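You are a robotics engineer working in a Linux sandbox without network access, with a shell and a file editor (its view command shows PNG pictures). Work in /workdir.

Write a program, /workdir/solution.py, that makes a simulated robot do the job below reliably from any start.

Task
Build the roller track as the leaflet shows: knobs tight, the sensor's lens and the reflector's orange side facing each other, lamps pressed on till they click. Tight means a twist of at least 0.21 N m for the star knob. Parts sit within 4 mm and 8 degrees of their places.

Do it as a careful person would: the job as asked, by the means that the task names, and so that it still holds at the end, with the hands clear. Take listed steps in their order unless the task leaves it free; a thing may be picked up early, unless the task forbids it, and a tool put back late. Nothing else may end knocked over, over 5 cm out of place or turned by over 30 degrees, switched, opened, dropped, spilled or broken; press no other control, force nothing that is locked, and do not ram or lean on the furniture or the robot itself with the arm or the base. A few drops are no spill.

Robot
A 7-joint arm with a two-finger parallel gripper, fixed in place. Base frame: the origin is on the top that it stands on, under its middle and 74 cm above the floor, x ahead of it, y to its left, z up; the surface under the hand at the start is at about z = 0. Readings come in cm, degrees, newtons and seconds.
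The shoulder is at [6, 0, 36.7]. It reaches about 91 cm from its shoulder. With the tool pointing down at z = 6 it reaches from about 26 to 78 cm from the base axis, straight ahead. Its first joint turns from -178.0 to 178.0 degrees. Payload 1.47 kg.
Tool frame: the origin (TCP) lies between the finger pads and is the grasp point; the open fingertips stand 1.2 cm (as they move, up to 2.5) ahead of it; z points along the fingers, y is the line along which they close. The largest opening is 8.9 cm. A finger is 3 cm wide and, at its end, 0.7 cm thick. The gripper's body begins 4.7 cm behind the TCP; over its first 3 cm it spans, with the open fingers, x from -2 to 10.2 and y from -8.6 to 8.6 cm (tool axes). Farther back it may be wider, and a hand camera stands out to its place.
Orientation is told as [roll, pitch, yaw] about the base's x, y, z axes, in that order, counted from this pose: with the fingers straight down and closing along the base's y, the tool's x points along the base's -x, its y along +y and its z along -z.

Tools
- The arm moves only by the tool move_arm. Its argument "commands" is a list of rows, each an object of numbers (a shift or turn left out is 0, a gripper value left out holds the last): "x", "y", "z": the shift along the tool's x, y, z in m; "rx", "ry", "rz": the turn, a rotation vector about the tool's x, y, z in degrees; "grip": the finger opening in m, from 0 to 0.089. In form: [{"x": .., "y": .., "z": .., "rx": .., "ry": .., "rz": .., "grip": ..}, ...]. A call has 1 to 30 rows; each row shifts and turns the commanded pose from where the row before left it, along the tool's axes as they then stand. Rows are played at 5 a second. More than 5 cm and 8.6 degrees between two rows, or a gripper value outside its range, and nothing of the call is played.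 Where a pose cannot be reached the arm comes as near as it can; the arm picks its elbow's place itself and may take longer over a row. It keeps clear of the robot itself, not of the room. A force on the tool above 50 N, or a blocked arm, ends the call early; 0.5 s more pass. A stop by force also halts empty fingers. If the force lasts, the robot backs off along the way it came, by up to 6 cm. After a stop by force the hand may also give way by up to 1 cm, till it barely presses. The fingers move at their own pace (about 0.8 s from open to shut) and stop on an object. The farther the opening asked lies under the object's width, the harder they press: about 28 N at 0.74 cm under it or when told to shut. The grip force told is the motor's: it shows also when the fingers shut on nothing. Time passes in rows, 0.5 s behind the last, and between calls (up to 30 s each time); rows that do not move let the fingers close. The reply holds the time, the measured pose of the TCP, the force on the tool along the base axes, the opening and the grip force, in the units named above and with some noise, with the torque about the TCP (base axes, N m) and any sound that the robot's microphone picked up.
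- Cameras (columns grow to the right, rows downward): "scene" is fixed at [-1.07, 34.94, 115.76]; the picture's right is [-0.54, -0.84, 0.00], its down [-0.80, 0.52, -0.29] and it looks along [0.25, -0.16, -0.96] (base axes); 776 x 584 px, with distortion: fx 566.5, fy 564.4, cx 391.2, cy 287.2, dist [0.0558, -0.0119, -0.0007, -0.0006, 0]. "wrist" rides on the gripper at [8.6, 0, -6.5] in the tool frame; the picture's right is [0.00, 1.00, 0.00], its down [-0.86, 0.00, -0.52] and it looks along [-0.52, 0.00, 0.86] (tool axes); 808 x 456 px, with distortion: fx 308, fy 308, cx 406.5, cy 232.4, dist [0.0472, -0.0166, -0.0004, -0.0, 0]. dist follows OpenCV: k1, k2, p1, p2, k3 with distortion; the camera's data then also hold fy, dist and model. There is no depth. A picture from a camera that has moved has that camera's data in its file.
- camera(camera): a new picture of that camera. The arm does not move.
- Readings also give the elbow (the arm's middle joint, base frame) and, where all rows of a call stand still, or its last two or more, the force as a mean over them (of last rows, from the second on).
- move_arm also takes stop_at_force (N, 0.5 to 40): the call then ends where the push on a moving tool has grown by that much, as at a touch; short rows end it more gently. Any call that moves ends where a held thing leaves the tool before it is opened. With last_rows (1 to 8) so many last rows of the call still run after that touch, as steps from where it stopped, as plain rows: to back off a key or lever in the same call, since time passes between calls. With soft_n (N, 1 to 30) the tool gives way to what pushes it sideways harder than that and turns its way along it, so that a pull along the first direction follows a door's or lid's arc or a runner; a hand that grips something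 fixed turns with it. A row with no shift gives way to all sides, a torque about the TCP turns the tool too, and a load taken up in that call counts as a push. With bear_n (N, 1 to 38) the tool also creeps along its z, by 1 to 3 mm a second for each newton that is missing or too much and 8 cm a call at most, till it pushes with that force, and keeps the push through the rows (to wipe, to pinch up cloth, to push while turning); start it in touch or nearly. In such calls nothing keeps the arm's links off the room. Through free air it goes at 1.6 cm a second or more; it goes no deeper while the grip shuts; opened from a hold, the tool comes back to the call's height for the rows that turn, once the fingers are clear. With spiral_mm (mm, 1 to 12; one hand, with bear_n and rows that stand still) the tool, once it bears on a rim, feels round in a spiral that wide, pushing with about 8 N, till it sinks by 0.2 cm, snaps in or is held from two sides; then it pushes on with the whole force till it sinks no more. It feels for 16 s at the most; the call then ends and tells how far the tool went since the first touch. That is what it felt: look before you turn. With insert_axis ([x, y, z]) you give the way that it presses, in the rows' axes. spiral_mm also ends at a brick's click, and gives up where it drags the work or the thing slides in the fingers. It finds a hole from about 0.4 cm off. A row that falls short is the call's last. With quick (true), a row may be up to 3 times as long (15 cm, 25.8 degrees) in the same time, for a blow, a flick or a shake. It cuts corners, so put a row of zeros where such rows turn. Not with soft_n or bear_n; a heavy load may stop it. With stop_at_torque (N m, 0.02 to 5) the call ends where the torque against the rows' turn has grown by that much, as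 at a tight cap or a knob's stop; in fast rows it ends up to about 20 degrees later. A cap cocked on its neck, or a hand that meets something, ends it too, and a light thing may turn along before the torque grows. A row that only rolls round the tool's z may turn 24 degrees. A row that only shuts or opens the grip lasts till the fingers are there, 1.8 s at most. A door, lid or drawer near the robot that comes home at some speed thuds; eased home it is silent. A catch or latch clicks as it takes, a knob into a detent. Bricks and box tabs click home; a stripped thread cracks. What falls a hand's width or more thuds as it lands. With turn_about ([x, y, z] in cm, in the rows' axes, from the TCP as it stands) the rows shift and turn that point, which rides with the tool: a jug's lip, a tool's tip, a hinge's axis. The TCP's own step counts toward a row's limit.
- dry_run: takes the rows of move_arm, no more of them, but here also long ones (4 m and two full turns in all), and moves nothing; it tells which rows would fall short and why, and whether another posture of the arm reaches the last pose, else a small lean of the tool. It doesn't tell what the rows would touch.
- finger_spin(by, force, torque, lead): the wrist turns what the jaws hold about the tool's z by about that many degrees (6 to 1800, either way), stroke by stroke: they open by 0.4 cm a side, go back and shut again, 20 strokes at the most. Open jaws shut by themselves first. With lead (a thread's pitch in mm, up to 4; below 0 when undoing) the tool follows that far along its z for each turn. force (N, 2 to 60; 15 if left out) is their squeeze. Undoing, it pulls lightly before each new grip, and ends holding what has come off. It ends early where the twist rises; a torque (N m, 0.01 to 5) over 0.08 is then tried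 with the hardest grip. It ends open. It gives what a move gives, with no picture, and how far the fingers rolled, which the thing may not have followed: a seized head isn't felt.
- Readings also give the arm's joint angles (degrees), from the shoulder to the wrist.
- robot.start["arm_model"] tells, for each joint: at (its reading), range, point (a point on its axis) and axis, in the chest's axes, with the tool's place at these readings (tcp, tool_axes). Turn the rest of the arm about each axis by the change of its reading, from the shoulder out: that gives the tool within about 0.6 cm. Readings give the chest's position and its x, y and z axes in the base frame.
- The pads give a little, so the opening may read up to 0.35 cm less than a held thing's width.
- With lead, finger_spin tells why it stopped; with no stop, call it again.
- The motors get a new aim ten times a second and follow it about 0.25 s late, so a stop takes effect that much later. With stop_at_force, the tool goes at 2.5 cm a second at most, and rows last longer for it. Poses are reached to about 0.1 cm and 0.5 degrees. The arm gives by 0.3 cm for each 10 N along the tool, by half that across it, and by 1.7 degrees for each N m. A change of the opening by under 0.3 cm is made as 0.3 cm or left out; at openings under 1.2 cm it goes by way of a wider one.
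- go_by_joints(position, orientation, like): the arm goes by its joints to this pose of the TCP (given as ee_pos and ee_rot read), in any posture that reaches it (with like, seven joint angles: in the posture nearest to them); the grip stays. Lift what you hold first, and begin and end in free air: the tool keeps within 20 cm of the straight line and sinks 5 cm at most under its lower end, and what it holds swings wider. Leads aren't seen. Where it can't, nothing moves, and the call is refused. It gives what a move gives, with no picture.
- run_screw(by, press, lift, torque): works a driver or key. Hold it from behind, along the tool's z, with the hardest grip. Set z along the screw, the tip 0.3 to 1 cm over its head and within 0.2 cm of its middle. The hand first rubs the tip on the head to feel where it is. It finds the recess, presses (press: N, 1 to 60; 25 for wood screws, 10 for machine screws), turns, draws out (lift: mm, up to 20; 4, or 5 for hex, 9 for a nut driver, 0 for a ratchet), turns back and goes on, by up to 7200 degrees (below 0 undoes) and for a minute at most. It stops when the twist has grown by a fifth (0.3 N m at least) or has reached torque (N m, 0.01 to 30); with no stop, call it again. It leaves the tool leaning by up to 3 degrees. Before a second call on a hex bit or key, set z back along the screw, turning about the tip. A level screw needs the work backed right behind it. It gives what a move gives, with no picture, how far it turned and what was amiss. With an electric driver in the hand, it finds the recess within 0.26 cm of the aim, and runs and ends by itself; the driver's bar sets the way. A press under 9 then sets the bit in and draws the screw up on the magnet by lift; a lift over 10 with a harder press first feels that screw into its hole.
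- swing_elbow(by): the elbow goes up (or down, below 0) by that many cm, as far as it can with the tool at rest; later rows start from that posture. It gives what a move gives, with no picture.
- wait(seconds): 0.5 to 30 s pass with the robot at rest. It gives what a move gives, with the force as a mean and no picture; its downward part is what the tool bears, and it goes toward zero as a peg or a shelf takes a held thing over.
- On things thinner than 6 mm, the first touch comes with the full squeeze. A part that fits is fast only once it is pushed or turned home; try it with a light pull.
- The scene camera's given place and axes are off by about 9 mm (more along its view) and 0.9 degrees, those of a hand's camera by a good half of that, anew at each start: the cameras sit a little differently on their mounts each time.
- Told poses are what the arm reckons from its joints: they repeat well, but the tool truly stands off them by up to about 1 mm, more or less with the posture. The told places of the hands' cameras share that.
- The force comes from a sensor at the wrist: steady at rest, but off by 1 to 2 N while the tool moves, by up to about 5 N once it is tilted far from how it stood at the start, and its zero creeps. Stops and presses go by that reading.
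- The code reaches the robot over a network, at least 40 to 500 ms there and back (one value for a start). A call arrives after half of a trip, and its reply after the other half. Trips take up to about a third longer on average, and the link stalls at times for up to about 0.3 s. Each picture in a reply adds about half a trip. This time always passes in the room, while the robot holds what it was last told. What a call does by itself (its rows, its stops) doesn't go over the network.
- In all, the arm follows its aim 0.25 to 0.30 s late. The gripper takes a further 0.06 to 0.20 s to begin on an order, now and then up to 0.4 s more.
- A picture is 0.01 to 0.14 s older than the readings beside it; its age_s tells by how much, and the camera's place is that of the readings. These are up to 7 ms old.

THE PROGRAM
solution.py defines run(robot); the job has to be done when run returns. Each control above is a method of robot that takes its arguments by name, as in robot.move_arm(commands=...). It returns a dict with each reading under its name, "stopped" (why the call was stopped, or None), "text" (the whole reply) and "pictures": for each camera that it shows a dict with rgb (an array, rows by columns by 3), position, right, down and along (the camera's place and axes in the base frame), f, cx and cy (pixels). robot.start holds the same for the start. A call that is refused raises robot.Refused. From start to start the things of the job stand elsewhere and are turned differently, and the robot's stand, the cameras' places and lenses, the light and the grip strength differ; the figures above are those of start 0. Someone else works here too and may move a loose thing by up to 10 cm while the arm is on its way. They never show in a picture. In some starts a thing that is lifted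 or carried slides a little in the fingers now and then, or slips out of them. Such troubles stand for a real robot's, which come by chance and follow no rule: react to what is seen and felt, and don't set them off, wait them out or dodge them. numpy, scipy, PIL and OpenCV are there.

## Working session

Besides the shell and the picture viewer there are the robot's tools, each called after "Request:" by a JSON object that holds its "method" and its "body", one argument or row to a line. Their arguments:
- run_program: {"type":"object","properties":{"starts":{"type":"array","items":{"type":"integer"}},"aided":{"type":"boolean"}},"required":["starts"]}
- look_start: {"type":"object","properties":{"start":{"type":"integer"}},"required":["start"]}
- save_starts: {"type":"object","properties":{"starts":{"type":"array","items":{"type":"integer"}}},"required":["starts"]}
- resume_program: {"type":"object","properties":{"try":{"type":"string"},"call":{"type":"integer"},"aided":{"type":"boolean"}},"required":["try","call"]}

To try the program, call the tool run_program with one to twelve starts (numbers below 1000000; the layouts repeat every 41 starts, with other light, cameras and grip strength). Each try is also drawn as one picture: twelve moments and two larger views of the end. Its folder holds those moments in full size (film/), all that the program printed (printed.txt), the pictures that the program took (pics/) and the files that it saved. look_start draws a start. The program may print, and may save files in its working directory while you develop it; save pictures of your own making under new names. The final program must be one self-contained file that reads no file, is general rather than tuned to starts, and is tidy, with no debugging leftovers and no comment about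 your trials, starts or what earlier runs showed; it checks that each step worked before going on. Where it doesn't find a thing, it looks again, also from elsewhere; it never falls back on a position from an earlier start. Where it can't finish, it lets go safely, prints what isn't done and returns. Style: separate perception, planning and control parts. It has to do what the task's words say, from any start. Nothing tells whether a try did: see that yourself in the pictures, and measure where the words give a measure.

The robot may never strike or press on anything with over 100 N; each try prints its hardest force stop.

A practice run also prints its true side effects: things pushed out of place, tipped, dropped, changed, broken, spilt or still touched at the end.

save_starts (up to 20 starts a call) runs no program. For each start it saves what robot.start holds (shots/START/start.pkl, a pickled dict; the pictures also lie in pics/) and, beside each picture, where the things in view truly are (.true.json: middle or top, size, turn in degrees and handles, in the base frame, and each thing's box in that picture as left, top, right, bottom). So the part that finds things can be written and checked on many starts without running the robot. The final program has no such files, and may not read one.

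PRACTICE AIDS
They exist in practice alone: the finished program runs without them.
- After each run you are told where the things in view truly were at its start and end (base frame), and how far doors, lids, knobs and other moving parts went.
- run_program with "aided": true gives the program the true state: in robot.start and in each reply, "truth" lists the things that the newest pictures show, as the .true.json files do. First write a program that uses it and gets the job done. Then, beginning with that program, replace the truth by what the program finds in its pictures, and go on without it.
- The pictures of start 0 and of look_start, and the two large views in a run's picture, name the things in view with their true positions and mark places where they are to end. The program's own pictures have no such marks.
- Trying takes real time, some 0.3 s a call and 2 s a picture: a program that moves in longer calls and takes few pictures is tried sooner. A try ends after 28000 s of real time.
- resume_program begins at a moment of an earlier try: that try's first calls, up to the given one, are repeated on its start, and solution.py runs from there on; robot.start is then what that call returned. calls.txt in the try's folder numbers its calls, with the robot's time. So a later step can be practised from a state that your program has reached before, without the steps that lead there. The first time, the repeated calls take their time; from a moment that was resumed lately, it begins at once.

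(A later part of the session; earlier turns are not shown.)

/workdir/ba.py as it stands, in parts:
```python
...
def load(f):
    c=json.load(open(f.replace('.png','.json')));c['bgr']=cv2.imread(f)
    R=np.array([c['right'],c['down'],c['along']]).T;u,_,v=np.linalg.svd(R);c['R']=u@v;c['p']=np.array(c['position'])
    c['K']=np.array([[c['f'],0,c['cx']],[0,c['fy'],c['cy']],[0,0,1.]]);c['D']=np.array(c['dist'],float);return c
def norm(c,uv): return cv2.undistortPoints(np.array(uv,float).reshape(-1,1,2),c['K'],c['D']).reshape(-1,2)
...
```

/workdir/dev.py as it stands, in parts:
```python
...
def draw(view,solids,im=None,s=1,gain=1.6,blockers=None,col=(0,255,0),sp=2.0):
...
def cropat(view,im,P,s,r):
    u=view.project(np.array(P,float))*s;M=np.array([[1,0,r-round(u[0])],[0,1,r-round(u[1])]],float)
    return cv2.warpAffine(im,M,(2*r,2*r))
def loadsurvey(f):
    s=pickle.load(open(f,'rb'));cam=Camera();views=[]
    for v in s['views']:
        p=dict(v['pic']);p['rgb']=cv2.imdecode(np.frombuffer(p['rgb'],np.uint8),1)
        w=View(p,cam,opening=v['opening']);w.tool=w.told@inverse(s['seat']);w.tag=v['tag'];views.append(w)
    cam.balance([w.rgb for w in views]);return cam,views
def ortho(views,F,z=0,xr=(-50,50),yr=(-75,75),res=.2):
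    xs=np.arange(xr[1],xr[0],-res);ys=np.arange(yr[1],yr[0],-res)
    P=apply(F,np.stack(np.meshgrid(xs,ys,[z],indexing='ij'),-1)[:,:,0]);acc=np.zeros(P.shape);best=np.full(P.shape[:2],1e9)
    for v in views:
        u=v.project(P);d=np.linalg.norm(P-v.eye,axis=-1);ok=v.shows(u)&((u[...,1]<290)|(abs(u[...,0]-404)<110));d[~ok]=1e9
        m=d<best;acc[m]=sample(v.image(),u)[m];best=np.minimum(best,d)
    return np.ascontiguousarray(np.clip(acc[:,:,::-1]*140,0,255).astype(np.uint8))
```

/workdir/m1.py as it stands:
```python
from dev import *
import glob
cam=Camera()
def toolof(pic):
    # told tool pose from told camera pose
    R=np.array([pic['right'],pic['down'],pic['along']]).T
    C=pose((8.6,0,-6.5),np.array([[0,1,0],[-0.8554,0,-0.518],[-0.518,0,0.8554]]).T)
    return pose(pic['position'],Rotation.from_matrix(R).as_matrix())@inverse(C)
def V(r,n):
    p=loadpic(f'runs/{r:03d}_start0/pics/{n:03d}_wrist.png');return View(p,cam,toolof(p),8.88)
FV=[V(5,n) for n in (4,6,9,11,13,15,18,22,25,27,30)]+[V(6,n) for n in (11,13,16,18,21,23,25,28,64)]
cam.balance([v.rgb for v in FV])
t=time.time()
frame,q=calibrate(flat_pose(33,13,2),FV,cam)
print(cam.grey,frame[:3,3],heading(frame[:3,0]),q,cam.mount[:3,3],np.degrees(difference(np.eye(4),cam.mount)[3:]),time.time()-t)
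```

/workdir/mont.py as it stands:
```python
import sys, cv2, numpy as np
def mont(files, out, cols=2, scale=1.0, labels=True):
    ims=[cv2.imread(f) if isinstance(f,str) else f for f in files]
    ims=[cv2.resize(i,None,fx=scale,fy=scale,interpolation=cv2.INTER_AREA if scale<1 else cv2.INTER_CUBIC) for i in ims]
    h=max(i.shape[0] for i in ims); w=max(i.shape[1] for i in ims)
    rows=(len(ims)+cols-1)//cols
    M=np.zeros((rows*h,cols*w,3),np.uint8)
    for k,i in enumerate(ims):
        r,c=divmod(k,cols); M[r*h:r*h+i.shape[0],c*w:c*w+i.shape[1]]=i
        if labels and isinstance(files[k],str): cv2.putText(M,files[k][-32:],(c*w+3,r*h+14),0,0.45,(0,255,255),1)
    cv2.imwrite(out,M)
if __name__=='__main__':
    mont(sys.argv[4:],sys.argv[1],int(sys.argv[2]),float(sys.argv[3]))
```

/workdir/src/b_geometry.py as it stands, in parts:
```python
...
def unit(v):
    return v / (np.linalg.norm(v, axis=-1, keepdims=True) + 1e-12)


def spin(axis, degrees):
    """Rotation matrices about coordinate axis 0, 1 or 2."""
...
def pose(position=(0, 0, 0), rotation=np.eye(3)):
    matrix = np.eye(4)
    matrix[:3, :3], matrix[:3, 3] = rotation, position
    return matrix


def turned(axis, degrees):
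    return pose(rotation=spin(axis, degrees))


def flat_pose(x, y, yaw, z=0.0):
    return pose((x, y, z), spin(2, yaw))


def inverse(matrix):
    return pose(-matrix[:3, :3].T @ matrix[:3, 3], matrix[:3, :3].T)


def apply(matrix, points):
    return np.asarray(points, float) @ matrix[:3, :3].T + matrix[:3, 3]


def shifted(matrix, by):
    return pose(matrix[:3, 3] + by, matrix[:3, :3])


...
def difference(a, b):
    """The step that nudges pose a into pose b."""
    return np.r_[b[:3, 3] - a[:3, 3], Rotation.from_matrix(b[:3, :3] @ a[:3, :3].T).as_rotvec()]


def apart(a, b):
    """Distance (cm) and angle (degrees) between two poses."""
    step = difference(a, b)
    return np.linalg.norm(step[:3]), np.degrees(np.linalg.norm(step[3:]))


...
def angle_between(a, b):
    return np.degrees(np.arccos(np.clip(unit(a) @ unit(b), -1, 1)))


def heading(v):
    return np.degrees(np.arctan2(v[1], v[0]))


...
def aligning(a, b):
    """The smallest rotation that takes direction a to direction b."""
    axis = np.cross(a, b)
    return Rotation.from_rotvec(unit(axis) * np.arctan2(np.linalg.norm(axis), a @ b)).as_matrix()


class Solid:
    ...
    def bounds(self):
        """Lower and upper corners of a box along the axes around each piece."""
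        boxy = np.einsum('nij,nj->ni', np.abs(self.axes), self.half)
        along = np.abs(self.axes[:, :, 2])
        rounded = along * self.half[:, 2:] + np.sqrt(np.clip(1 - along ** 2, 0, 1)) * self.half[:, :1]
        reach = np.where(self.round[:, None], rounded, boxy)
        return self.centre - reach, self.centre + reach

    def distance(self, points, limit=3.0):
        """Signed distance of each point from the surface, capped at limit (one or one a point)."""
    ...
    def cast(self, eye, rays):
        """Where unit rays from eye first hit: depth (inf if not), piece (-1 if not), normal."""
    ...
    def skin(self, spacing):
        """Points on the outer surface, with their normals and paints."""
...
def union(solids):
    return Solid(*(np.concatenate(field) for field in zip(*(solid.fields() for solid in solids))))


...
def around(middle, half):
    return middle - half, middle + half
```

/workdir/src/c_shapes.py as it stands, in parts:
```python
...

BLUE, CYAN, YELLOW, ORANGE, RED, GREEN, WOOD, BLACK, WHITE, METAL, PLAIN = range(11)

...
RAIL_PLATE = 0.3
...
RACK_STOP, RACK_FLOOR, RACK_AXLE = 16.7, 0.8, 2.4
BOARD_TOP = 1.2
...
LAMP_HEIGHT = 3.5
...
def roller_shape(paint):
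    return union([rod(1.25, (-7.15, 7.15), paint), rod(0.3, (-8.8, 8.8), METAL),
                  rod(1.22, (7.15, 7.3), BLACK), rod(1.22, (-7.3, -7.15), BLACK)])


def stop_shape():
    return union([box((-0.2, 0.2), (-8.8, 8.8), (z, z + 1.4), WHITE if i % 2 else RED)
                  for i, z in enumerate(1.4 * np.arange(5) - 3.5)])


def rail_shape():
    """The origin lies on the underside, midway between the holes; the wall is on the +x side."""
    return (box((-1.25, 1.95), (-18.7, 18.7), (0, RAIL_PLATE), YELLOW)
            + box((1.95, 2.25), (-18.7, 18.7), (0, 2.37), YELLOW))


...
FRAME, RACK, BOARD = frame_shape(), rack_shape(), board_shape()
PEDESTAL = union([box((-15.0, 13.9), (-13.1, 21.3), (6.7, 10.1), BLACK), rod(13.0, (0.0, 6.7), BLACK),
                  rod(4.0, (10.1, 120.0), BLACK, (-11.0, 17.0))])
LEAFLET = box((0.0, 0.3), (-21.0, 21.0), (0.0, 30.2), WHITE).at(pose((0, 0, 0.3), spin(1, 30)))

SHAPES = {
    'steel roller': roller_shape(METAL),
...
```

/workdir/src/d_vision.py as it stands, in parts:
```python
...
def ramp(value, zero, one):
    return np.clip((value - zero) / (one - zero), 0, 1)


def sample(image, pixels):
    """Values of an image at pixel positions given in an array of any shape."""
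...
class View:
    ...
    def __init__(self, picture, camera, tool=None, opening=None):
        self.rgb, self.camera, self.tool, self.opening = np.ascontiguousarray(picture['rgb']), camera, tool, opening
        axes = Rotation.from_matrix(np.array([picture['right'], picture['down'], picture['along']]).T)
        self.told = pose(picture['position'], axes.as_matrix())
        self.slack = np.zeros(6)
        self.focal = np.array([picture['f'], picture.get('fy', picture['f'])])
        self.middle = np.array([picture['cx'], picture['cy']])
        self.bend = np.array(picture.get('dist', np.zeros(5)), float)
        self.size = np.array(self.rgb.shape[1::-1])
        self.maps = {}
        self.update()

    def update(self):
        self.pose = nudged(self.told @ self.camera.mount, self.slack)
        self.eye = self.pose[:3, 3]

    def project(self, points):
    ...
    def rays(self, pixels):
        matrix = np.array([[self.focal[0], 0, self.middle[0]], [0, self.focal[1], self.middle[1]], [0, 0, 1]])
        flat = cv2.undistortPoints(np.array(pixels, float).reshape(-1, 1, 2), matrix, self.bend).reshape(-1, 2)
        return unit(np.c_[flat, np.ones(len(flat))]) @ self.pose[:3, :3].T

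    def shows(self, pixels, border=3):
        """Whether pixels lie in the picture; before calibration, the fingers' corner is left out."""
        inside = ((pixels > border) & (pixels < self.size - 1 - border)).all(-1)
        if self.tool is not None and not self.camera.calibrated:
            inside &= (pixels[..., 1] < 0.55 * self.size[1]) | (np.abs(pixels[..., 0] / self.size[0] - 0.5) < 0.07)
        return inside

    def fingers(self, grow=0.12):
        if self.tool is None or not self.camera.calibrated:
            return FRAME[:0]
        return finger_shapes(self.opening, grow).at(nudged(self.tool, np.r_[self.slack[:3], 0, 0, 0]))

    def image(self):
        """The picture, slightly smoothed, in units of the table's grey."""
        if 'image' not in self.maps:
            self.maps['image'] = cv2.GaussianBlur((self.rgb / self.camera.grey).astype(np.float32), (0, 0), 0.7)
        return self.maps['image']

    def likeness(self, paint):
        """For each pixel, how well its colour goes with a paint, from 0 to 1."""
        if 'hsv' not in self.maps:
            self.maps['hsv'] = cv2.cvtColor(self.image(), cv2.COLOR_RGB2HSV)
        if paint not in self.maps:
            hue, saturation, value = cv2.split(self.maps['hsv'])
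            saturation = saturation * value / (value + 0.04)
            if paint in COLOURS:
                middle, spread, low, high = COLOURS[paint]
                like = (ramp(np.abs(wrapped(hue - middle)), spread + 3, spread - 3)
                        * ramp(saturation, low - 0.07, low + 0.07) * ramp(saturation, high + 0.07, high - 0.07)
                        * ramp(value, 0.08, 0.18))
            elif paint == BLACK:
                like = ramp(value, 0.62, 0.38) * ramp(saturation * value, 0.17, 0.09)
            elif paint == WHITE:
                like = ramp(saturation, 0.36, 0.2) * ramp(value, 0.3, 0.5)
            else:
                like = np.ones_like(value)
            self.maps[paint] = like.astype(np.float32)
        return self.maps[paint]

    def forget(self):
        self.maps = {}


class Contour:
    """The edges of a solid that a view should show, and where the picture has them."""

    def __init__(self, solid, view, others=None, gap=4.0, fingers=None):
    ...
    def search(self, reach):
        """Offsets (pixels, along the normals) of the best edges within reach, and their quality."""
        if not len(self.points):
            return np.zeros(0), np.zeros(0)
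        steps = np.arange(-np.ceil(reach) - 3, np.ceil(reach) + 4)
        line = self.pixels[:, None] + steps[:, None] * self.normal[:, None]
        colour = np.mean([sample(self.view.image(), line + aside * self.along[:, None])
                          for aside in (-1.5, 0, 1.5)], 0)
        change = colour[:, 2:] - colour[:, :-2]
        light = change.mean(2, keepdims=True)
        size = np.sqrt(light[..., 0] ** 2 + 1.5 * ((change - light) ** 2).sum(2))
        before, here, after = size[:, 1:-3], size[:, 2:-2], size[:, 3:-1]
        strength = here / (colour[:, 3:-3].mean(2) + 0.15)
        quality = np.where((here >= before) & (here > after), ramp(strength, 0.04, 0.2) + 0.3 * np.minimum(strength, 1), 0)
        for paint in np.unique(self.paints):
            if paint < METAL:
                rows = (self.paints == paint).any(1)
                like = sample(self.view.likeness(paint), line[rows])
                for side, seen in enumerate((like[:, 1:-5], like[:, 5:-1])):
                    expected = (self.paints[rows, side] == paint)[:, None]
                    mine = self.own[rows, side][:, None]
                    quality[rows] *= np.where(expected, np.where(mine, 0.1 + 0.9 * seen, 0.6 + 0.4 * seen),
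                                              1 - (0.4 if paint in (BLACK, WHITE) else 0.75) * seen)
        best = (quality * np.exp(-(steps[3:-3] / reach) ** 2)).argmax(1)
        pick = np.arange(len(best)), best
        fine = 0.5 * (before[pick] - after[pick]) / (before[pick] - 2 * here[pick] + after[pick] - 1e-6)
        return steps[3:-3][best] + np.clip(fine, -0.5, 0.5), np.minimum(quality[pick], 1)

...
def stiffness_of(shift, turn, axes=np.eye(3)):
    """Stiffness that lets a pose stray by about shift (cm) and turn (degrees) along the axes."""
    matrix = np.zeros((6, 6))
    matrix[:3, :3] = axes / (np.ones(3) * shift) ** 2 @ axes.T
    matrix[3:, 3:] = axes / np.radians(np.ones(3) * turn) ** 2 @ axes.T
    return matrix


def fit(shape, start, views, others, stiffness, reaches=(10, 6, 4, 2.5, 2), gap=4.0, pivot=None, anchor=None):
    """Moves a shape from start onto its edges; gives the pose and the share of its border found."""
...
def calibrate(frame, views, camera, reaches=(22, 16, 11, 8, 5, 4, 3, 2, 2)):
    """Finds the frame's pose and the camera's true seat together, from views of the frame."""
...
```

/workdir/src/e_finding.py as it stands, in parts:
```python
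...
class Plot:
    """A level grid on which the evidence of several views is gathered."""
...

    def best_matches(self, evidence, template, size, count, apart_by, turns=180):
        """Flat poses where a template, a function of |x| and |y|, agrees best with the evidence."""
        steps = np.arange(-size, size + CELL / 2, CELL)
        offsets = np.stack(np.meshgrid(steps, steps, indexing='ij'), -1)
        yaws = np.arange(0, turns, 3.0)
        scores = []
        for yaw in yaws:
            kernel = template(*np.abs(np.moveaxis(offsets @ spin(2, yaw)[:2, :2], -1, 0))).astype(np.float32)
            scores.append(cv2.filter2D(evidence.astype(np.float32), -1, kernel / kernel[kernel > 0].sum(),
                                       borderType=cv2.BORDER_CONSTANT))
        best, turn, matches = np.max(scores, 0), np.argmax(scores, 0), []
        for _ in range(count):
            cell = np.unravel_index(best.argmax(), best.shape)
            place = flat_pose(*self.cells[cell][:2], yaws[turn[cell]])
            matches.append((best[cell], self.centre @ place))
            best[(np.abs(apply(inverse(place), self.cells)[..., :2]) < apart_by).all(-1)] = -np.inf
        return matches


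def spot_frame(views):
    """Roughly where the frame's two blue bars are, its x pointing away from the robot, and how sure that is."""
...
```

```bash
cd /workdir && cat runs/018_start*/printed.txt | head; cat pfit.py; cat > v/t.py <<'E'
from dev import *
for n in (1,3,4,5,6,8,9,12,19,22,26,28):
  for sel in (slice(0,4),slice(0,12)):
    cam,views=loadsurvey(f'runs/018_start{n}/survey.pkl');views=views[sel]
    F,sc=spot_frame(views)
    F1,f=calibrate(F,views,cam);print(n,round(sc,2),np.round(apart(F,F1),1),F1[:3,3],round(heading(F1[:3,0]),2),round(f,2),difference(np.eye(4),cam.mount)*[1,1,1,57,57,57],(np.array([v.slack for v in views])*[1,1,1,57,57,57]).std(0))
E
time ./py v/t.py
```

```text
from m1 import *
from scipy.spatial import cKDTree
PP=pickle.load(open('poses0.pkl','rb'))
def B(r,n):
    v=V(r,n);R,p=PP[f'runs/{r:03d}_start0/pics/{n:03d}_wrist.png']
    v.slack=difference(v.told@cam.mount,pose(p,R));v.update();return v
def pfit(make,par,poses,views,stiff,others=None,reaches=(8,6,4,3,2,2,2),sig=0.3,slack=0.03):
    """make(**par)->Solid; poses list of instances"""
    keys=list(par);par=dict(par);p0=np.array([par[k] for k in keys]);poses=list(poses);anch=list(poses)
    K=len(keys);N=K+6*len(poses)+3*len(views)
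    S=np.zeros((N,N));S[:K,:K]=np.eye(K)/sig**2
    for j in range(len(poses)): S[K+6*j:K+6*j+6,K+6*j:K+6*j+6]=stiff[j] if isinstance(stiff,list) else stiff
    o=K+6*len(poses);S[o:,o:]=np.eye(N-o)/slack**2;sl=np.zeros((len(views),3))
    for reach in reaches:
        R=[];O=[];W=[]
        for j,T in enumerate(poses):
          for i,v in enumerate(views):
            c=Contour(make(**par).at(T),v,others,3.0)
            if len(c.points)<5: continue
            off,q=c.search(reach);b=np.zeros((len(off),N));b[:,K+6*j:K+6*j+6]=c.rows(T[:3,3]);b[:,o+3*i:o+3*i+3]=-c.slope
            base=make(**par).at(T);P0,_=base.outline(v.eye,0.05);_,idx=cKDTree(P0).query(c.points)
            import builtins
            for k,key in enumerate(keys):
                s2=make(**{**par,key:par[key]+1e-4}).at(T);P1,_=s2.outline(v.eye,0.05)
                if len(P1)!=len(P0):
                    s2=make(**{**par,key:par[key]-1e-4}).at(T);P1,_=s2.outline(v.eye,0.05)
                    if len(P1)!=len(P0): continue
                    P1=2*P0-P1
                b[:,k]=((P1-P0)[idx]*c.slope).sum(1)/1e-4
            R.append(b);O.append(off);W.append(q*np.where(c.border,1,.4))
        R,O,W=map(np.concatenate,(R,O,W))
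        pull=np.concatenate([p0-[par[k] for k in keys]]+[difference(a,b) for a,b in zip(poses,anch)]+[-sl.ravel()])
        st,Nn=robust_step(R,O,W,max(.6,reach/3),S,pull)
        for k,key in enumerate(keys): par[key]+=st[k]
        poses=[nudged(T,st[K+6*j:K+6*j+6]) for j,T in enumerate(poses)]
        for i,v in enumerate(views):
            d=st[o+3*i:o+3*i+3];sl[i]+=d;v.slack[:3]+=d;v.update()
    sd=np.sqrt(np.diag(np.linalg.inv(Nn)))
    print({k:f'{par[k]:.2f}±{sd[i]:.2f}' for i,k in enumerate(keys)})
    for T in poses: print('  ',T[:3,3],'x',T[:3,0],'z',T[:3,2])
    return par,poses
def show(make,par,poses,views,out,s=4,r=130,cols=6,c0=(0,0,2)):
    ims=[]
    for T in poses:
      for v in views:
        P=apply(T,c0)
        if not v.shows(v.project(P),20): continue
        ims.append(cropat(v,draw(v,[make(**par).at(T)],s=s,gain=2),P,s,r))
    mont(ims[:24],out,cols)
1 0.64 [0.5 0.2] [32.6   9.03  0.  ] -0.22 0.82 [-0.02 -0.45  0.57  0.34 -0.06 -0.03] [0.01 0.01 0.   0.01 0.01 0.01]
1 0.68 [0.1 0. ] [32.6   9.03  0.01] -0.03 0.83 [-0.04 -0.45  0.57  0.32  0.03 -0.2 ] [0.01 0.01 0.   0.01 0.01 0.01]
3 0.56 [0.1 0.1] [32.56  4.06 -0.01] 0.14 0.84 [ 0.14  0.6  -0.84  0.21 -0.32 -0.26] [0.01 0.01 0.01 0.01 0.   0.01]
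3 0.7 [0.4 0.1] [32.57  4.07 -0.01] 0.08 0.86 [ 0.14  0.59 -0.84  0.18 -0.33 -0.2 ] [0.01 0.   0.01 0.01 0.01 0.  ]
4 0.7 [0.3 0.1] [ 29.39 -16.67  -0.  ] -45.1 0.81 [ 0.06  0.37 -0.22  0.19  0.45  0.23] [0.01 0.01 0.01 0.01 0.01 0.01]
4 0.7 [0.2 0. ] [ 29.39 -16.67   0.01] -45.02 0.82 [ 0.06  0.37 -0.23  0.16  0.48  0.15] [0.01 0.01 0.   0.01 0.01 0.01]
5 0.6 [0.6 0. ] [32.41 14.07  0.  ] -0.03 0.84 [-0.44 -0.25  0.41 -0.08 -0.35  0.  ] [0.01 0.01 0.01 0.01 0.01 0.01]
5 0.67 [0.6 0.1] [32.42 14.06  0.01] 0.15 0.83 [-0.48 -0.21  0.43  0.01 -0.22 -0.13] [0.01 0.01 0.01 0.01 0.01 0.01]
6 0.64 [0.6 0.5] [32.44 14.07  0.  ] 0.51 0.83 [-0.02 -0.05  0.21  0.25  0.04  0.02] [0.01 0.01 0.01 0.01 0.01 0.01]
6 0.72 [0.1 0.2] [32.44 14.09  0.  ] 0.18 0.83 [ 0.01 -0.02  0.22  0.32 -0.09  0.31] [0.01 0.01 0.01 0.01 0.01 0.01]
8 0.51 [0.7 2.7] [32.54 18.96  0.  ] 0.25 0.83 [-0.05  0.72  0.57 -0.34 -0.33 -0.19] [0.01 0.01 0.01 0.01 0.01 0.01]
8 0.56 [1. 3.] [32.53 18.99  0.  ] 0.01 0.83 [-0.01  0.75  0.59 -0.3  -0.45  0.01] [0.01 0.01 0.01 0.01 0.01 0.  ]
9 0.64 [0.5 0.1] [32.57  9.04  0.  ] 0.07 0.85 [ 0.24 -0.02  0.43  0.28  0.37  0.1 ] [0.01 0.01 0.01 0.01 0.01 0.02]
9 0.69 [0.5 0. ] [32.56  9.05  0.  ] 0.02 0.86 [ 0.21 -0.03  0.43  0.27  0.42  0.15] [0.01 0.01 0.01 0.01 0.01 0.01]
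12 0.68 [0.6 0.5] [32.59 14.08 -0.  ] -0.47 0.83 [-0.06 -0.07 -0.07  0.55  0.07  0.06] [0.   0.   0.   0.01 0.01 0.01]
12 0.72 [0.1 0. ] [32.53 14.04 -0.  ] 0.01 0.82 [-0.15 -0.06 -0.06  0.57  0.36 -0.34] [0.   0.01 0.   0.01 0.01 0.01]
19 0.64 [0.1 0.2] [32.45  9.04 -0.01] -0.16 0.84 [-0.31  0.14 -1.23 -0.67  0.1   0.2 ] [0.01 0.02 0.01 0.01 0.01 0.  ]
19 0.68 [0.6 0.1] [32.44  9.02 -0.01] 0.09 0.82 [-0.39  0.15 -1.24 -0.65  0.3   0.02] [0.01 0.01 0.01 0.01 0.01 0.  ]
22 0.7 [1.1 0.1] [32.49  4.04  0.  ] -0.07 0.83 [ 0.19  0.02  0.07  0.04 -0.14 -0.18] [0.01 0.01 0.01 0.01 0.01 0.01]
22 0.7 [0.5 0. ] [32.48  4.04 -0.01] -0.01 0.83 [ 0.16  0.01  0.07  0.02 -0.07 -0.22] [0.01 0.01 0.01 0.01 0.01 0.01]
26 0.58 [0.7 3. ] [32.54 14.03 -0.  ] 0.04 0.85 [-0.18 -0.23 -0.18 -0.54 -0.1   0.01] [0.01 0.01 0.01 0.01 0.01 0.01]
26 0.66 [0. 0.] [32.53 14.03  0.  ] 0.01 0.84 [-0.17 -0.24 -0.18 -0.56 -0.13  0.03] [0.01 0.01 0.01 0.02 0.01 0.  ]
28 0.67 [0.1 0.7] [32.6   9.07 -0.  ] -0.75 0.84 [ 0.1  -0.04 -0.48  0.04  0.01 -0.05] [0.02 0.02 0.01 0.02 0.02 0.01]
28 0.72 [0.5 0. ] [32.59  9.03  0.  ] 0.03 0.83 [-0.04 -0.04 -0.48  0.02  0.45 -0.7 ] [0.01 0.01 0.   0.01 0.01 0.01]
real	0m42.432s
user	0m41.739s
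sys	0m0.502s
```

```bash
cd /workdir && cat > v/cal.py <<'E'
from dev import *
out={}
for n in (1,3,4,5,6,8,9,12,19,22,26,28):
    cam,views=loadsurvey(f'runs/018_start{n}/survey.pkl')
    F,f=calibrate(spot_frame(views)[0],views,cam);out[n]=(F,cam.mount,[v.slack for v in views])
pickle.dump(out,open('v/cal.pkl','wb'))
E
./py v/cal.py; cat >> dev.py <<'E'
NS=(1,3,4,5,6,8,9,12,19,22,26,28)
def survey(n):
    cam,views=loadsurvey(f'runs/018_start{n}/survey.pkl');F,cam.mount,sl=pickle.load(open('v/cal.pkl','rb'))[n];cam.calibrated=True
    for v,s in zip(views,sl): v.slack=s;v.update()
    return F,views
def truths(n):
    out={}
    for f in _g.glob(f'/workdir/shots/{n}/pics/*.true.json'):
        for t in json.load(open(f))['things']: out[(t['name'],tuple(t['centre']))]=t
    return list(out.values())
E
cat > v/t.py <<'E'
from dev import *
ims=[]
for n in (1,9,19,26):
    F,views=survey(n);v=views[7];im=v.image();b=cv2.blur(im,(3,3))
    warm=(b[...,0]-b[...,2])/(b.mean(2)+.05)
    val=im.max(2);bg=cv2.medianBlur(np.clip(val*100,0,255).astype(np.uint8),61)/100
    ims+=[cv2.convertScaleAbs(v.rgb[:,:,::-1],alpha=1.5),cv2.cvtColor(np.clip(128+warm*1000,0,255).astype(np.uint8),8),cv2.cvtColor(np.clip(128+(val/bg-1)*250,0,255).astype(np.uint8),8)]
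mont(ims,'v/m.png',3,.62)
E
./py v/t.py
```

```text
(no output)
```

View /workdir/v/m.png

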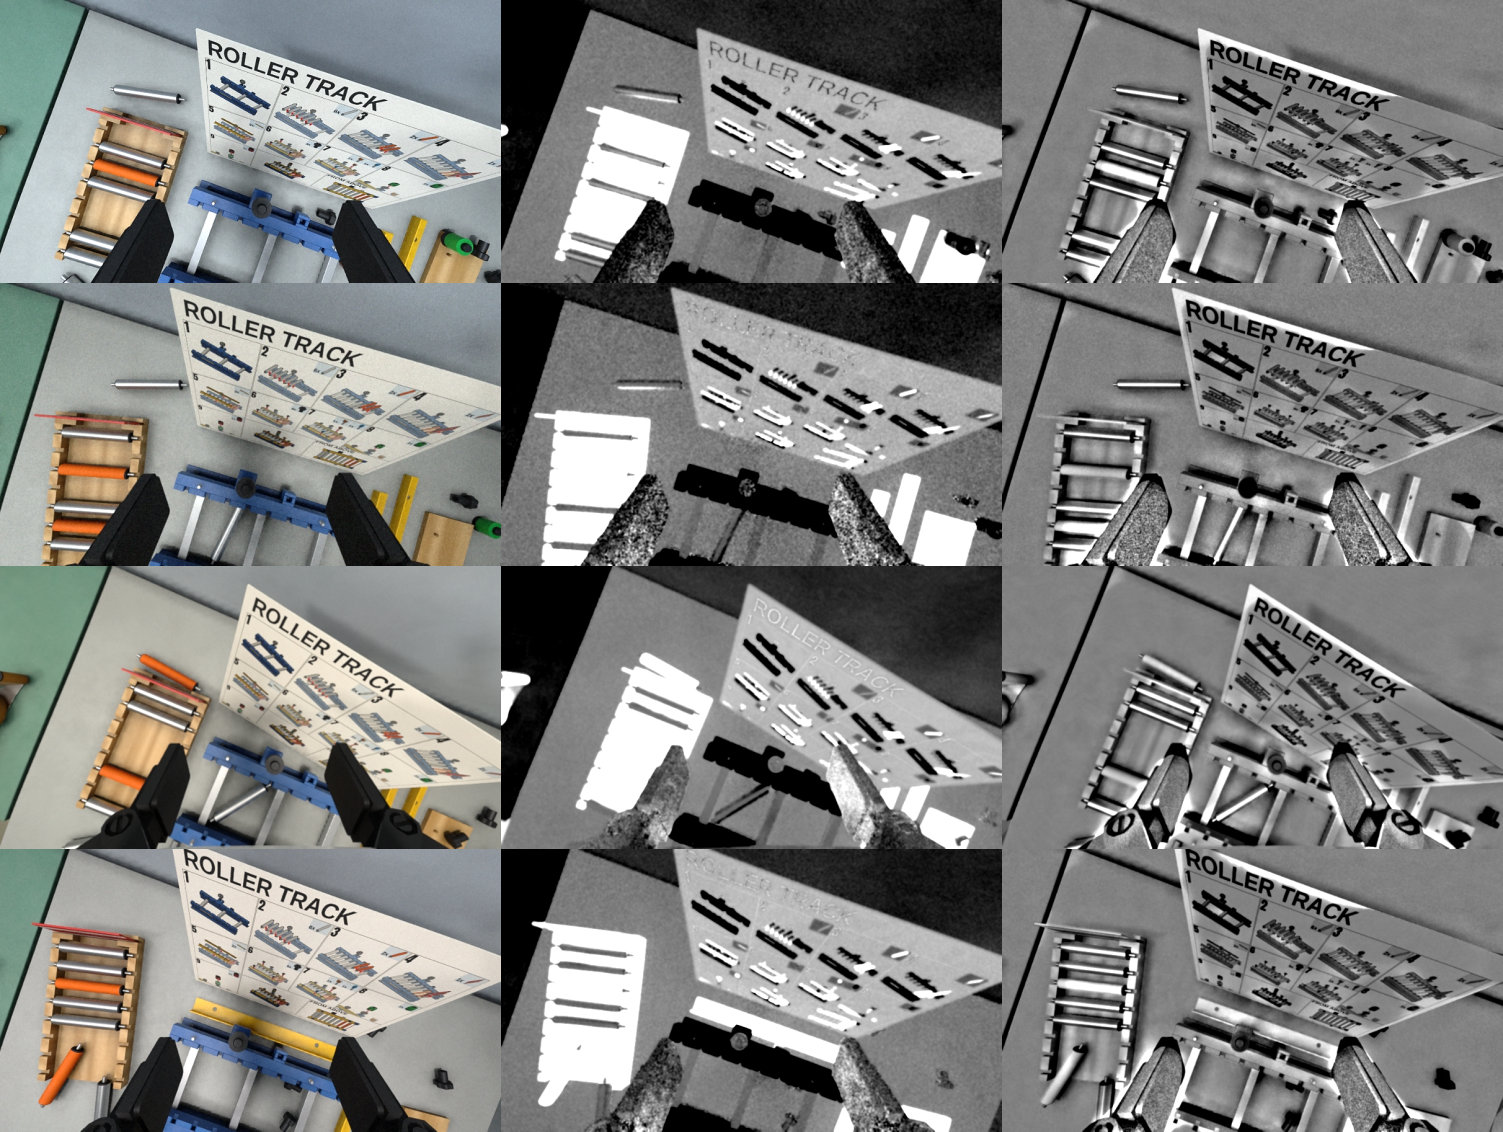

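```bash
cd /workdir && python3 - <<'E'
s=open('src/c_shapes.py').read()
s=s.replace("BLUE, CYAN, YELLOW, ORANGE, RED, GREEN, WOOD, BLACK, WHITE, METAL, PLAIN = range(11)","BLUE, CYAN, YELLOW, ORANGE, RED, GREEN, WOOD, PAPER, BLACK, WHITE, METAL, PLAIN, BRIGHT, SHINY = range(14)")
s=s.replace("(0.0, 30.2), WHITE).at(pose((0, 0, 0.3), spin(1, 30)))","(0.0, 30.2), PAPER).at(pose((0, 0, 0.3), spin(1, 30)))\nWALL = box((41.5, 60.0), (-150.0, 150.0), (0.0, 200.0), PLAIN)")
s=s.replace('''    return (box((-1.25, 1.95), (-18.7, 18.7), (0, RAIL_PLATE), YELLOW)
            + box((1.95, 2.25), (-18.7, 18.7), (0, 2.37), YELLOW))''','''    holes = [rod(0.5, (-0.01, RAIL_PLATE + 0.01), PLAIN, (0, y)) for y in (-13.5, 13.5)]
    return union([box((-1.25, 1.95), (-18.7, 18.7), (0, RAIL_PLATE), YELLOW),
                  box((1.95, 2.25), (-18.7, 18.7), (0, 2.37), YELLOW), *holes])''')
i=s.index('SHAPES = {')
s=s[:i]+'''

class Kind:
    """A kind of part: its shape, the ways it can rest, and the paints by which it is spotted.

    A round part turns into itself about its own z; a long one has a bar (half width, half length,
    heights of its middle) by which it is spotted, and lies along y in its rests.
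    """

    def __init__(self, name, count, shape, cues, rests, round_=False, bar=None):
        self.name, self.count, self.shape, self.cues, self.round, self.bar = name, count, shape, cues, round_, bar
        low, high = shape.bounds()
        self.middle, self.size = (low.min(0) + high.max(0)) / 2, high.max(0) - low.min(0)
        self.points, self.normals, self.paints = shape.skin(0.9 if bar else 0.55)
        self.rests = [self.resting(rotation) for rotation in rests]

    def resting(self, rotation):
        """The pose with these axes whose middle lies over the origin and whose foot is on the ground."""
        middle = rotation @ self.middle
        return pose((-middle[0], -middle[1], -self.foot(pose(rotation=rotation))), rotation)

    def foot(self, place):
        return self.shape.at(place).bounds()[0][:, 2].min()


def head_on_stem(*head):
    return union([box(around(0, 0.48), around(0, 0.48), (0, 4.85), METAL), *head])


def lamp_shape(paint, top):
    return union([rod(1.86, (0, 0.8), BLACK), rod(1.84, (0.8, LAMP_HEIGHT), paint), top])


UPRIGHT, LYING, UPSIDE_DOWN = np.eye(3), spin(0, 90), spin(0, 180)
ON_A_SIDE = [LYING @ spin(2, turn) for turn in (0, 90, 180, 270)]

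STEEL_ROLLER = Kind('steel roller', 6, roller_shape(METAL), [SHINY], [LYING], True, (1.25, 7.3, (1.25, 2.4)))
BRAKE_ROLLER = Kind('brake roller', 2, roller_shape(ORANGE), [ORANGE], [LYING], True, (1.25, 7.2, (1.25, 2.4)))
END_STOP = Kind('end stop', 1, stop_shape(), [RED], [UPRIGHT, spin(1, 90)], bar=(0.6, 8.8, (0.4, 4.3, 7.0)))
RAIL = Kind('guide rail', 2, rail_shape(), [YELLOW], [UPRIGHT, spin(1, 90), spin(1, 212)], bar=(1.7, 18.7, (0.8,)))
KNOB = Kind('star knob', 4, rod(0.81, (0, 2.58), BLACK) + rod(1.48, (2.58, 3.87), BLACK), [BLACK],
            [UPRIGHT, LYING, UPSIDE_DOWN], True)
SENSOR = Kind('sensor', 1, head_on_stem(box(around(0, 1.06), around(0, 0.98), (4.85, 8.0), CYAN),
                                        rod(0.6, (1.06, 1.2), RED).at(pose((0, 0, 6.4), spin(1, 90)))),
              [CYAN], [UPRIGHT, *ON_A_SIDE, UPSIDE_DOWN])
REFLECTOR = Kind('reflector', 1, head_on_stem(box(around(0, 0.57), around(0, 1.58), (4.85, 8.0), WHITE),
                                              box((0.57, 0.61), around(0, 1.4), (5.02, 7.82), ORANGE)),
                 [ORANGE, BRIGHT], [UPRIGHT, *ON_A_SIDE, UPSIDE_DOWN])
GREEN_LAMP = Kind('green lamp', 1, lamp_shape(GREEN, rod(0.9, (LAMP_HEIGHT, LAMP_HEIGHT + 0.6), BLACK)), [GREEN],
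                  [UPRIGHT, LYING, UPSIDE_DOWN], True)
RED_LAMP = Kind('red lamp', 1, lamp_shape(RED, rod(1.86, (LAMP_HEIGHT, LAMP_HEIGHT + 0.15), BLACK)), [RED],
                [UPRIGHT, LYING, UPSIDE_DOWN], True)
KINDS = [RAIL, BRAKE_ROLLER, END_STOP, STEEL_ROLLER, GREEN_LAMP, SENSOR, RED_LAMP, REFLECTOR, KNOB]
'''
open('src/c_shapes.py','w').write(s)

s=open('src/d_vision.py').read()
s=s.replace('''            elif paint == WHITE:
                like = ramp(saturation, 0.36, 0.2) * ramp(value, 0.3, 0.5)
''','''            elif paint == WHITE:
                like = ramp(saturation, 0.36, 0.2) * ramp(value, 0.3, 0.5)
            elif paint == PAPER:
                red, _, blue = cv2.split(cv2.blur(self.image(), (3, 3)))
                warmth = (red - blue) / (value + 0.05)
                like = ramp(warmth, 0.005, 0.04) * ramp(warmth, 0.22, 0.15)
            elif paint == BRIGHT:
                usual = cv2.medianBlur(np.clip(value * 100, 1, 255).astype(np.uint8), int(4000 / self.eye[2]) | 1) / 100
                like = ramp(value / usual, 1.08, 1.25) * ramp(saturation, 0.3, 0.18)
            elif paint == SHINY:
                size = 0.3 * self.focal[0] / self.eye[2]
                change = np.hypot(*np.gradient(cv2.GaussianBlur(np.log(value + 0.1), (0, 0), size / 2))) * size
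                like = ramp(cv2.GaussianBlur(change, (0, 0), size), 0.04, 0.14) * ramp(saturation * value, 0.25, 0.12)
''')
s=s.replace('''    def forget(self):
        self.maps = {}
''','''    def learn_backdrop(self, known):
        """Notes how far the known things are, and their paints, at every third pixel."""
        columns, rows = np.meshgrid(*(np.arange(1, size, 3) for size in self.size))
        solid = known + self.fingers(0.2)
        depth, piece, _ = solid.cast(self.eye, self.rays(np.stack([columns, rows], -1)))
        self.depth = ndimage.minimum_filter(depth.reshape(rows.shape), 2)
        self.behind = np.where(piece < 0, PLAIN, solid.paint[piece]).reshape(rows.shape)

    def testimony(self, points, paint):
        """How much the view has to say on whether points bear a paint, and what it says."""
        if ('telling', paint) not in self.maps:
            alike = [PAPER, paint] + ([METAL, BLACK] if paint in (BRIGHT, SHINY) else [])
            self.maps['telling', paint] = ~ndimage.maximum_filter(np.isin(self.behind, alike), 3)
        pixels = self.project(points)
        column, row = np.moveaxis(np.clip(pixels // 3, 0, np.array(self.depth.shape[::-1]) - 1).astype(int), -1, 0)
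        weight = (self.shows(pixels) & self.maps['telling', paint][row, column]
                  & (np.linalg.norm(points - self.eye, axis=-1) < self.depth[row, column] + 0.6))
        return weight, sample(self.likeness(paint), pixels)
''')
s=s.replace("self.maps = {}\n        self.update()","self.maps = {}\n        self.depth = self.behind = None\n        self.update()")
s=s.replace("(0.4 if paint in (BLACK, WHITE) else 0.75)","(0.4 if paint in (PAPER, BLACK, WHITE) else 0.75)")
open('src/d_vision.py','w').write(s)

s=open('src/e_finding.py').read()
s=s.replace('''    def best_matches(''','''    def evidence(self, views, paint, height):
        """For each cell, the share of the views that show the paint there at this height."""
        points, seen, shown = self.points(height), 0.3, 0.0
        for view in views:
            weight, like = view.testimony(points, paint)
            seen, shown = seen + weight, shown + weight * like
        return shown / seen

    def best_matches(''').replace("def best_matches(self, evidence, template, size, count, apart_by, turns=180):","def best_matches(self, evidence, template, size, count, apart_by):").replace("np.arange(0, turns, 3.0)","np.arange(0, 180, 3.0)")
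s+='''

def bar_template(half_x, half_y, rim=1.0):
    return lambda x, y: np.where((x < half_x) & (y < half_y), 1, -0.6 * ((x < half_x + rim) & (y < half_y + rim)))


def nearest_views(views, point, count):
    """The views that show a point best."""
    def merit(view):
        hidden = view.fingers().cast(view.eye, unit(point - view.eye)[None])[1][0] >= 0
        return np.linalg.norm(point - view.eye) * (1.6 if hidden else 1)
    return sorted((view for view in views if view.shows(view.project(point), 10)), key=merit)[:count]


FLAT = stiffness_of((3, 3, 0.02), (0.05, 0.05, 15))


def find_leaflet(frame, views):
    """The leaflet stands beyond the lamp's side: it is where the warm paper ends at its borders."""
    border = [(y, z) for y in (-1, 1) for z in np.linspace(-0.9, 0.9, 12)]
    border = np.array(border + [(y, z) for z, y in border])
    sheet = pose(LEAFLET.centre[0], LEAFLET.axes[0])
    places = np.array([frame @ flat_pose(x, y, yaw)
                       for x in range(13, 31) for y in range(-12, 13) for yaw in range(-24, 25, 3)])
    views, score = nearest_views(views[::-1], apply(frame, (29, 0, 13)), 6), 0.0
    for sign in (1, -1):
        probes = apply(sheet, np.c_[np.zeros(len(border)), border * (LEAFLET.half[0, 1:] - 0.9 * sign)])
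        points = places[:, None, :3, 3] + probes @ np.swapaxes(places[:, :3, :3], 1, 2)
        for view in views:
            pixels = view.project(points)
            score = score + sign * ((sample(view.likeness(PAPER), pixels) - 0.5) * view.shows(pixels)).sum(1)
    return fit(LEAFLET, places[np.argmax(score)], views, FRAME.at(frame), FLAT, (8, 5, 3), gap=8.0)


def find_holder(shape, half_x, half_y, wood, plot, views, others):
    """The pose of the rack or the board, from the evidence of wood."""
    fits = []
    for _, place in plot.best_matches(wood, bar_template(half_x, half_y, 2.5), half_x + 8, 1, 1):
        close = nearest_views(views, place[:3, 3], 4)
        fits += [fit(shape, place @ turned(2, turn), close, others, FLAT, (12, 8, 5, 3, 2), gap=6.0) for turn in (0, 180)]
    return max(fits, key=lambda found: found[1])


def agreement(kind, places, views):
    """For each pose of a part: how much its paints speak for it, and the share of them that is seen."""
    gain, total = np.zeros(len(places)), np.full(len(places), 1e-6)
    turns = np.swapaxes(places[:, :3, :3], 1, 2)
    for paint in np.unique(kind.paints):
        cue = {WHITE: BRIGHT, METAL: SHINY}.get(paint, paint)
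        if cue in kind.cues or (cue < METAL and not kind.bar):
            points = places[:, None, :3, 3] + kind.points[kind.paints == paint] @ turns
            normals = kind.normals[kind.paints == paint] @ turns
            for view in views:
                weight, like = view.testimony(points, cue)
                weight = weight * np.maximum((normals * unit(view.eye - points)).sum(-1), 0)
                gain += (weight * (like - (0.25 if cue == BRIGHT else 0.45))).sum(1)
                total += weight.sum(1)
    return gain, gain / total + 0.45


def clues(kind, plot, views, known):
    """Spots where the paints suggest a part of this kind, best first, as flat poses with their strength."""
    heights = kind.bar[2] if kind.bar else (1.4, 2.8) if kind.round else (1.0, 2.4, 6.4, 7.6)
    found = []
    for cue, height in itertools.product(kind.cues, heights):
        evidence = plot.evidence(views, cue, height) * (known.distance(plot.points(height), 1.0) > 0.3)
        if kind.bar:
            matches = plot.best_matches(evidence, bar_template(*kind.bar[:2], 0.6), kind.bar[1] + 1.5,
                                        kind.count + 4, (2.5, 1.3 * kind.bar[1]))
        else:
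            spots = ndimage.gaussian_filter(evidence, 1.4) - 0.6 * ndimage.gaussian_filter(evidence, 6)
            peaks = np.argwhere((spots == ndimage.maximum_filter(spots, 6)) & (spots > 0.08))
            matches = [(spots[i, j], plot.centre @ pose(plot.cells[i, j])) for i, j in peaks]
        found += [(strength, shifted(place, height * Z)) for strength, place in matches if strength > 0.08]
    kept = []
    for strength, place in sorted(found, key=lambda clue: -clue[0]):
        if all(apart(place, other)[0] > 2.0 for _, other in kept):
            kept.append((strength, place))
    return kept[:kind.count + 6]


def guesses(kind, clue, known):
    """Poses in which a part may rest at a clue; each group holds the shifts of one rest and turn."""
    spot = clue[:3, 3]
    below = spot[2] + 0.5 - known.cast(spot + 0.5 * Z, -Z[None])[0][0]
    shifts = [(x, y, 0) for x in np.arange(-1.2, 1.3, 0.6) for y in np.arange(-1.2, 1.3, 0.6)]
    for rest in kind.rests:
        level = apply(rest, kind.middle)[2]
        if kind.bar:
            turns, floors, hub = (0,) if kind.round else (0, 180), {0.0, max(0.0, spot[2] - level)}, np.zeros(3)
        else:
            turns = (0,) if kind.round and abs(rest[2, 2]) > 0.9 else range(0, 360, 20)
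            floors, hub = {0.0, round(max(below, 0.0), 1)}, apply(rest, kind.middle if kind.round else 6.4 * Z) * (1, 1, 0)
        for floor, turn in itertools.product(floors, turns):
            base = pose(spot * (1, 1, 0) + floor * Z, clue[:3, :3] @ spin(2, turn))
            yield [base @ shifted(rest, shift - hub) for shift in shifts]


def upright_about_axis(kind, place):
    """The like pose of a round part whose x points up as far as it can."""
    if not kind.round or abs(place[2, 2]) > 0.95:
        return place
    return place @ turned(2, heading(place[2, :2]))


def loose(kind, place):
    return stiffness_of(1.5, (20, 20, 0.1 if kind.round else 20), place[:3, :3])


def judged(kind, place, views, known, stiffness, reaches=(6, 4, 3, 2, 2)):
    """A part's pose fitted to the views, and how well they bear it out (0 to 1)."""
    place, edges = fit(kind.shape, place, views, known, stiffness, reaches, 4.0 if kind.bar else 2.5, kind.middle)
    paints = agreement(kind, place[None], views)[1][0]
    sunk = -min(kind.foot(place), known.distance(apply(place, kind.points), 0.5).min())
    return place, edges * ramp(paints, 0.15, 0.6) * ramp(sunk, 1.1, 0.5)


def settled(kind, place, score, views, known):
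    """The level pose in place of a fitted one, if the views bear that out as well."""
    ups = [rest[2, :3] for rest in kind.rests]
    if kind.round and abs(place[2, 2]) < 0.7:
        ups = [unit(place[2, :3] * (1, 1, 0))]
    up = place[:3, :3] @ min(ups, key=lambda own: angle_between(own, place[2, :3]))
    middle = apply(place, kind.middle)
    level = pose(middle, aligning(up, Z) @ place[:3, :3]) @ pose(-kind.middle)
    floors = np.array([0.0, RAIL_PLATE, RACK_FLOOR, RACK_AXLE - 1.25, BOARD_TOP])
    lift = min(floors - kind.foot(level), key=lambda rise: abs(rise) - 0.1 * (rise == -kind.foot(level)))
    if angle_between(up, Z) < 12 and abs(lift) < 0.35:
        level, level_score = judged(kind, shifted(level, lift * Z), views, known, FLAT, (3, 2, 2))
        if level_score > score - 0.05:
            return upright_about_axis(kind, level), level_score
    return upright_about_axis(kind, place), score


def recognise(kind, clue, views, known):
    """The best pose of a part at a clue, and its score."""
    views = nearest_views(views, clue[:3, 3], 5)
    groups = np.array(list(guesses(kind, clue, known)))
    gains, shares = (a.reshape(groups.shape[:2]) for a in agreement(kind, groups.reshape(-1, 4, 4), views))
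    tried, fits = [], []
    for i in np.argsort(-gains.max(1)):
        best = gains[i].argmax()
        place = groups[i, best]
        if shares[i, best] > 0.3 and len(tried) < 4 and all(apart(place, other)[1] > 35 for other in tried):
            tried.append(place)
            fits.append(judged(kind, place, views, known, loose(kind, place)))
    place, score = max(fits, key=lambda found: found[1], default=(None, 0.0))
    return settled(kind, place, score, views, known) if score > 0.2 else (None, 0.0)
'''
open('src/e_finding.py','w').write(s)
E
cat > v/det.py <<'E'
from dev import *
def detect(n,verbose=True):
    F,views=survey(n);t=time.time()
    L,lf=find_leaflet(F,views);known=union([FRAME.at(F),PEDESTAL,LEAFLET.at(L)])
    for v in views: v.learn_backdrop(known)
    plot=Plot(F,43,62);wood=plot.evidence(views,WOOD,1.0);t1=time.time()
    cover=np.maximum(wood,plot.evidence(views,ORANGE,1.8))
    R,rf=find_holder(RACK,18,9.45,ndimage.grey_closing(cover,9),plot,views,known)
    B,bf=find_holder(BOARD,15,5.5,wood*(RACK.at(R).distance(plot.points(.5))>2),plot,views,known)
    known=union([known,RACK.at(R),BOARD.at(B)])
    l=inverse(F)@L;print(n,'leaflet',l[:2,3],round(heading(l[:3,0]),1),round(lf,2),'rack',R[:2,3],round(heading(R[:3,0]),1),round(rf,2),'board',B[:2,3],round(heading(B[:3,0]),1),round(bf,2),round(t1-t,1),round(time.time()-t1,1))
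    parts=[];tr=truths(n)
    for kind in KINDS:
        t=time.time();res=[]
        for s,c in clues(kind,plot,views,known):
            if known.distance(c[:3,3][None])[0]<0: continue
            P,sc=recognise(kind,c,views,known);res.append(f'{s:.2f}>{sc:.2f}')
            if sc>.4:
                parts.append((kind,P,sc));known=known+kind.shape.at(P);m=apply(P,kind.middle)
                d=min((m-x['centre'] for x in tr if kind.name.split()[-1] in x['name']),key=np.linalg.norm,default=np.ones(3)*9)
                res[-1]+=f'({np.linalg.norm(d):.1f})' if np.linalg.norm(d)<2 else '(?)'
        k=sum(p[0] is kind for p in parts)
        if verbose: print('   ',kind.name,'OK' if k==kind.count else f'**{k}**',' '.join(res),f'{time.time()-t:.1f}s')
    return F,views,known,parts,(L,R,B)
if __name__=='__main__':
    for n in map(int,sys.argv[1:]):
        F,views,known,parts,fx=detect(n);pickle.dump((F,fx,[(k.name,P,s) for k,P,s in parts]),open(f'v/det{n}.pkl','wb'))
E
./py v/det.py 1 & ./py v/det.py 22 > v/o2; wait; cat v/o2
```

```text
1 leaflet [19.24  0.5 ] 1.3 0.74 rack [35.91 45.46] 2.8 0.66 board [ 38.07 -33.37] -2.0 0.89 1.2 1.0
    guide rail OK 0.73>0.91(0.1) 0.71>0.82(0.1) 0.49>0.00 0.40>0.00 0.28>0.00 0.27>0.00 3.9s
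    brake roller OK 0.84>0.70(0.1) 0.79>0.90(0.1) 0.29>0.00 0.28>0.00 0.27>0.00 0.25>0.00 0.25>0.00 0.25>0.00 1.3s
    end stop OK 0.56>0.44(1.1) 0.51>0.30 0.28>0.00 0.28>0.00 0.27>0.00 0.21>0.00 0.20>0.00 2.1s
    steel roller **7** 0.73>0.51(1.3) 0.73>0.83(0.1) 0.71>0.84(0.1) 0.67>0.87(0.2) 0.66>0.84(0.2) 0.64>0.43(?) 0.63>0.77(0.1) 0.62>0.33 0.61>0.00 0.60>0.00 0.59>0.24 1.8s
    green lamp OK 0.62>0.80(?) 0.17>0.29 1.3s
    sensor **2** 0.74>0.85(0.0) 0.36>0.00 0.36>0.00 0.31>0.59(0.4) 0.24>0.00 0.22>0.00 0.20>0.00 3.8s
    red lamp **2** 0.45>0.61(?) 0.38>0.47(?) 0.36>0.00 0.33>0.00 0.31>0.00 0.29>0.00 0.27>0.00 1.9s
    reflector OK 0.63>0.82(0.1) 0.63>0.00 0.58>0.00 0.56>0.00 0.54>0.00 0.54>0.00 0.54>0.19 8.0s
    star knob OK 0.76>0.89(0.2) 0.73>0.87(0.1) 0.72>0.80(?) 0.70>0.80(0.1) 0.68>0.30 0.67>0.00 0.67>0.00 0.64>0.33 0.63>0.00 0.63>0.00 3.6s
22 leaflet [21.28  0.96] 0.1 0.74 rack [35.34 40.49] 5.2 0.66 board [ 33.94 -38.5 ] 0.1 0.94 1.3 1.0
    guide rail OK 0.72>0.78(0.1) 0.71>0.81(0.1) 0.40>0.00 0.34>0.00 0.32>0.00 0.27>0.00 4.3s
    brake roller OK 0.80>0.68(0.1) 0.79>0.68(0.0) 0.27>0.00 0.27>0.00 0.26>0.00 0.25>0.00 0.25>0.00 0.24>0.00 1.3s
    end stop **0** 0.51>0.25 0.45>0.25 0.24>0.00 0.23>0.00 0.21>0.00 0.19>0.00 0.19>0.00 1.9s
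    steel roller OK 0.69>0.68(0.1) 0.68>0.78(0.1) 0.66>0.75(0.1) 0.65>0.63(0.0) 0.63>0.75(0.1) 0.63>0.76(0.1) 0.62>0.00 0.61>0.00 0.60>0.25 0.60>0.00 0.59>0.34 1.8s
    green lamp OK 0.69>0.77(?) 0.8s
    sensor **2** 0.63>0.54(?) 0.23>0.00 0.16>0.56(?) 0.15>0.00 0.14>0.00 0.14>0.00 0.11>0.00 5.2s
    red lamp OK 0.39>0.00 0.33>0.00 0.33>0.00 0.31>0.57(?) 0.27>0.00 0.21>0.00 0.18>0.00 1.7s
    reflector **2** 0.64>0.00 0.62>0.43(?) 0.58>0.00 0.58>0.00 0.55>0.72(0.0) 0.55>0.20 0.54>0.00 7.7s
    star knob OK 0.75>0.69(0.2) 0.70>0.25 0.70>0.79(0.1) 0.69>0.18 0.68>0.00 0.67>0.83(0.0) 0.63>0.00 0.61>0.00 0.61>0.40(?) 0.59>0.00 3.9s
```

```bash
cd /workdir && cat > v/t.py <<'E'
from dev import *
n=22;F,views=survey(n);_,(L,R,B),parts=pickle.load(open(f'v/det{n}.pkl','rb'));known=union([FRAME.at(F),PEDESTAL,LEAFLET.at(L)])
for v in views: v.learn_backdrop(known)
plot=Plot(F,43,62);ims=[]
for cue,h in ((SHINY,1.25),(BLACK,1.4),(BRIGHT,6.4),(RED,2.8),(RED,4.3)):
    e=plot.evidence(views,cue,h)[::-1,::-1];ims.append(cv2.cvtColor(cv2.resize((e*255).astype(np.uint8),None,fx=2,fy=2),8))
ims.append(ortho(views,F,1,(-43,43),(-62,62),.25))
mont(ims,'v/m.png',3,1)
S=flat_pose(52.1,42,5,4.3);ims=[cropat(v,draw(v,[END_STOP.shape.at(S)],s=3,blockers=RACK.at(R),sp=5),S[:3,3],3,220) for v in nearest_views(views,S[:3,3],5)]
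mont([cv2.imread('v/m.png')],'v/m.png',1);a=cv2.imread('v/m.png');b=np.hstack(ims);b=cv2.resize(b,(a.shape[1],b.shape[0]*a.shape[1]//b.shape[1]));cv2.imwrite('v/m.png',np.vstack([a,b]))
E
./py v/t.py
```

```text
(no output)
```

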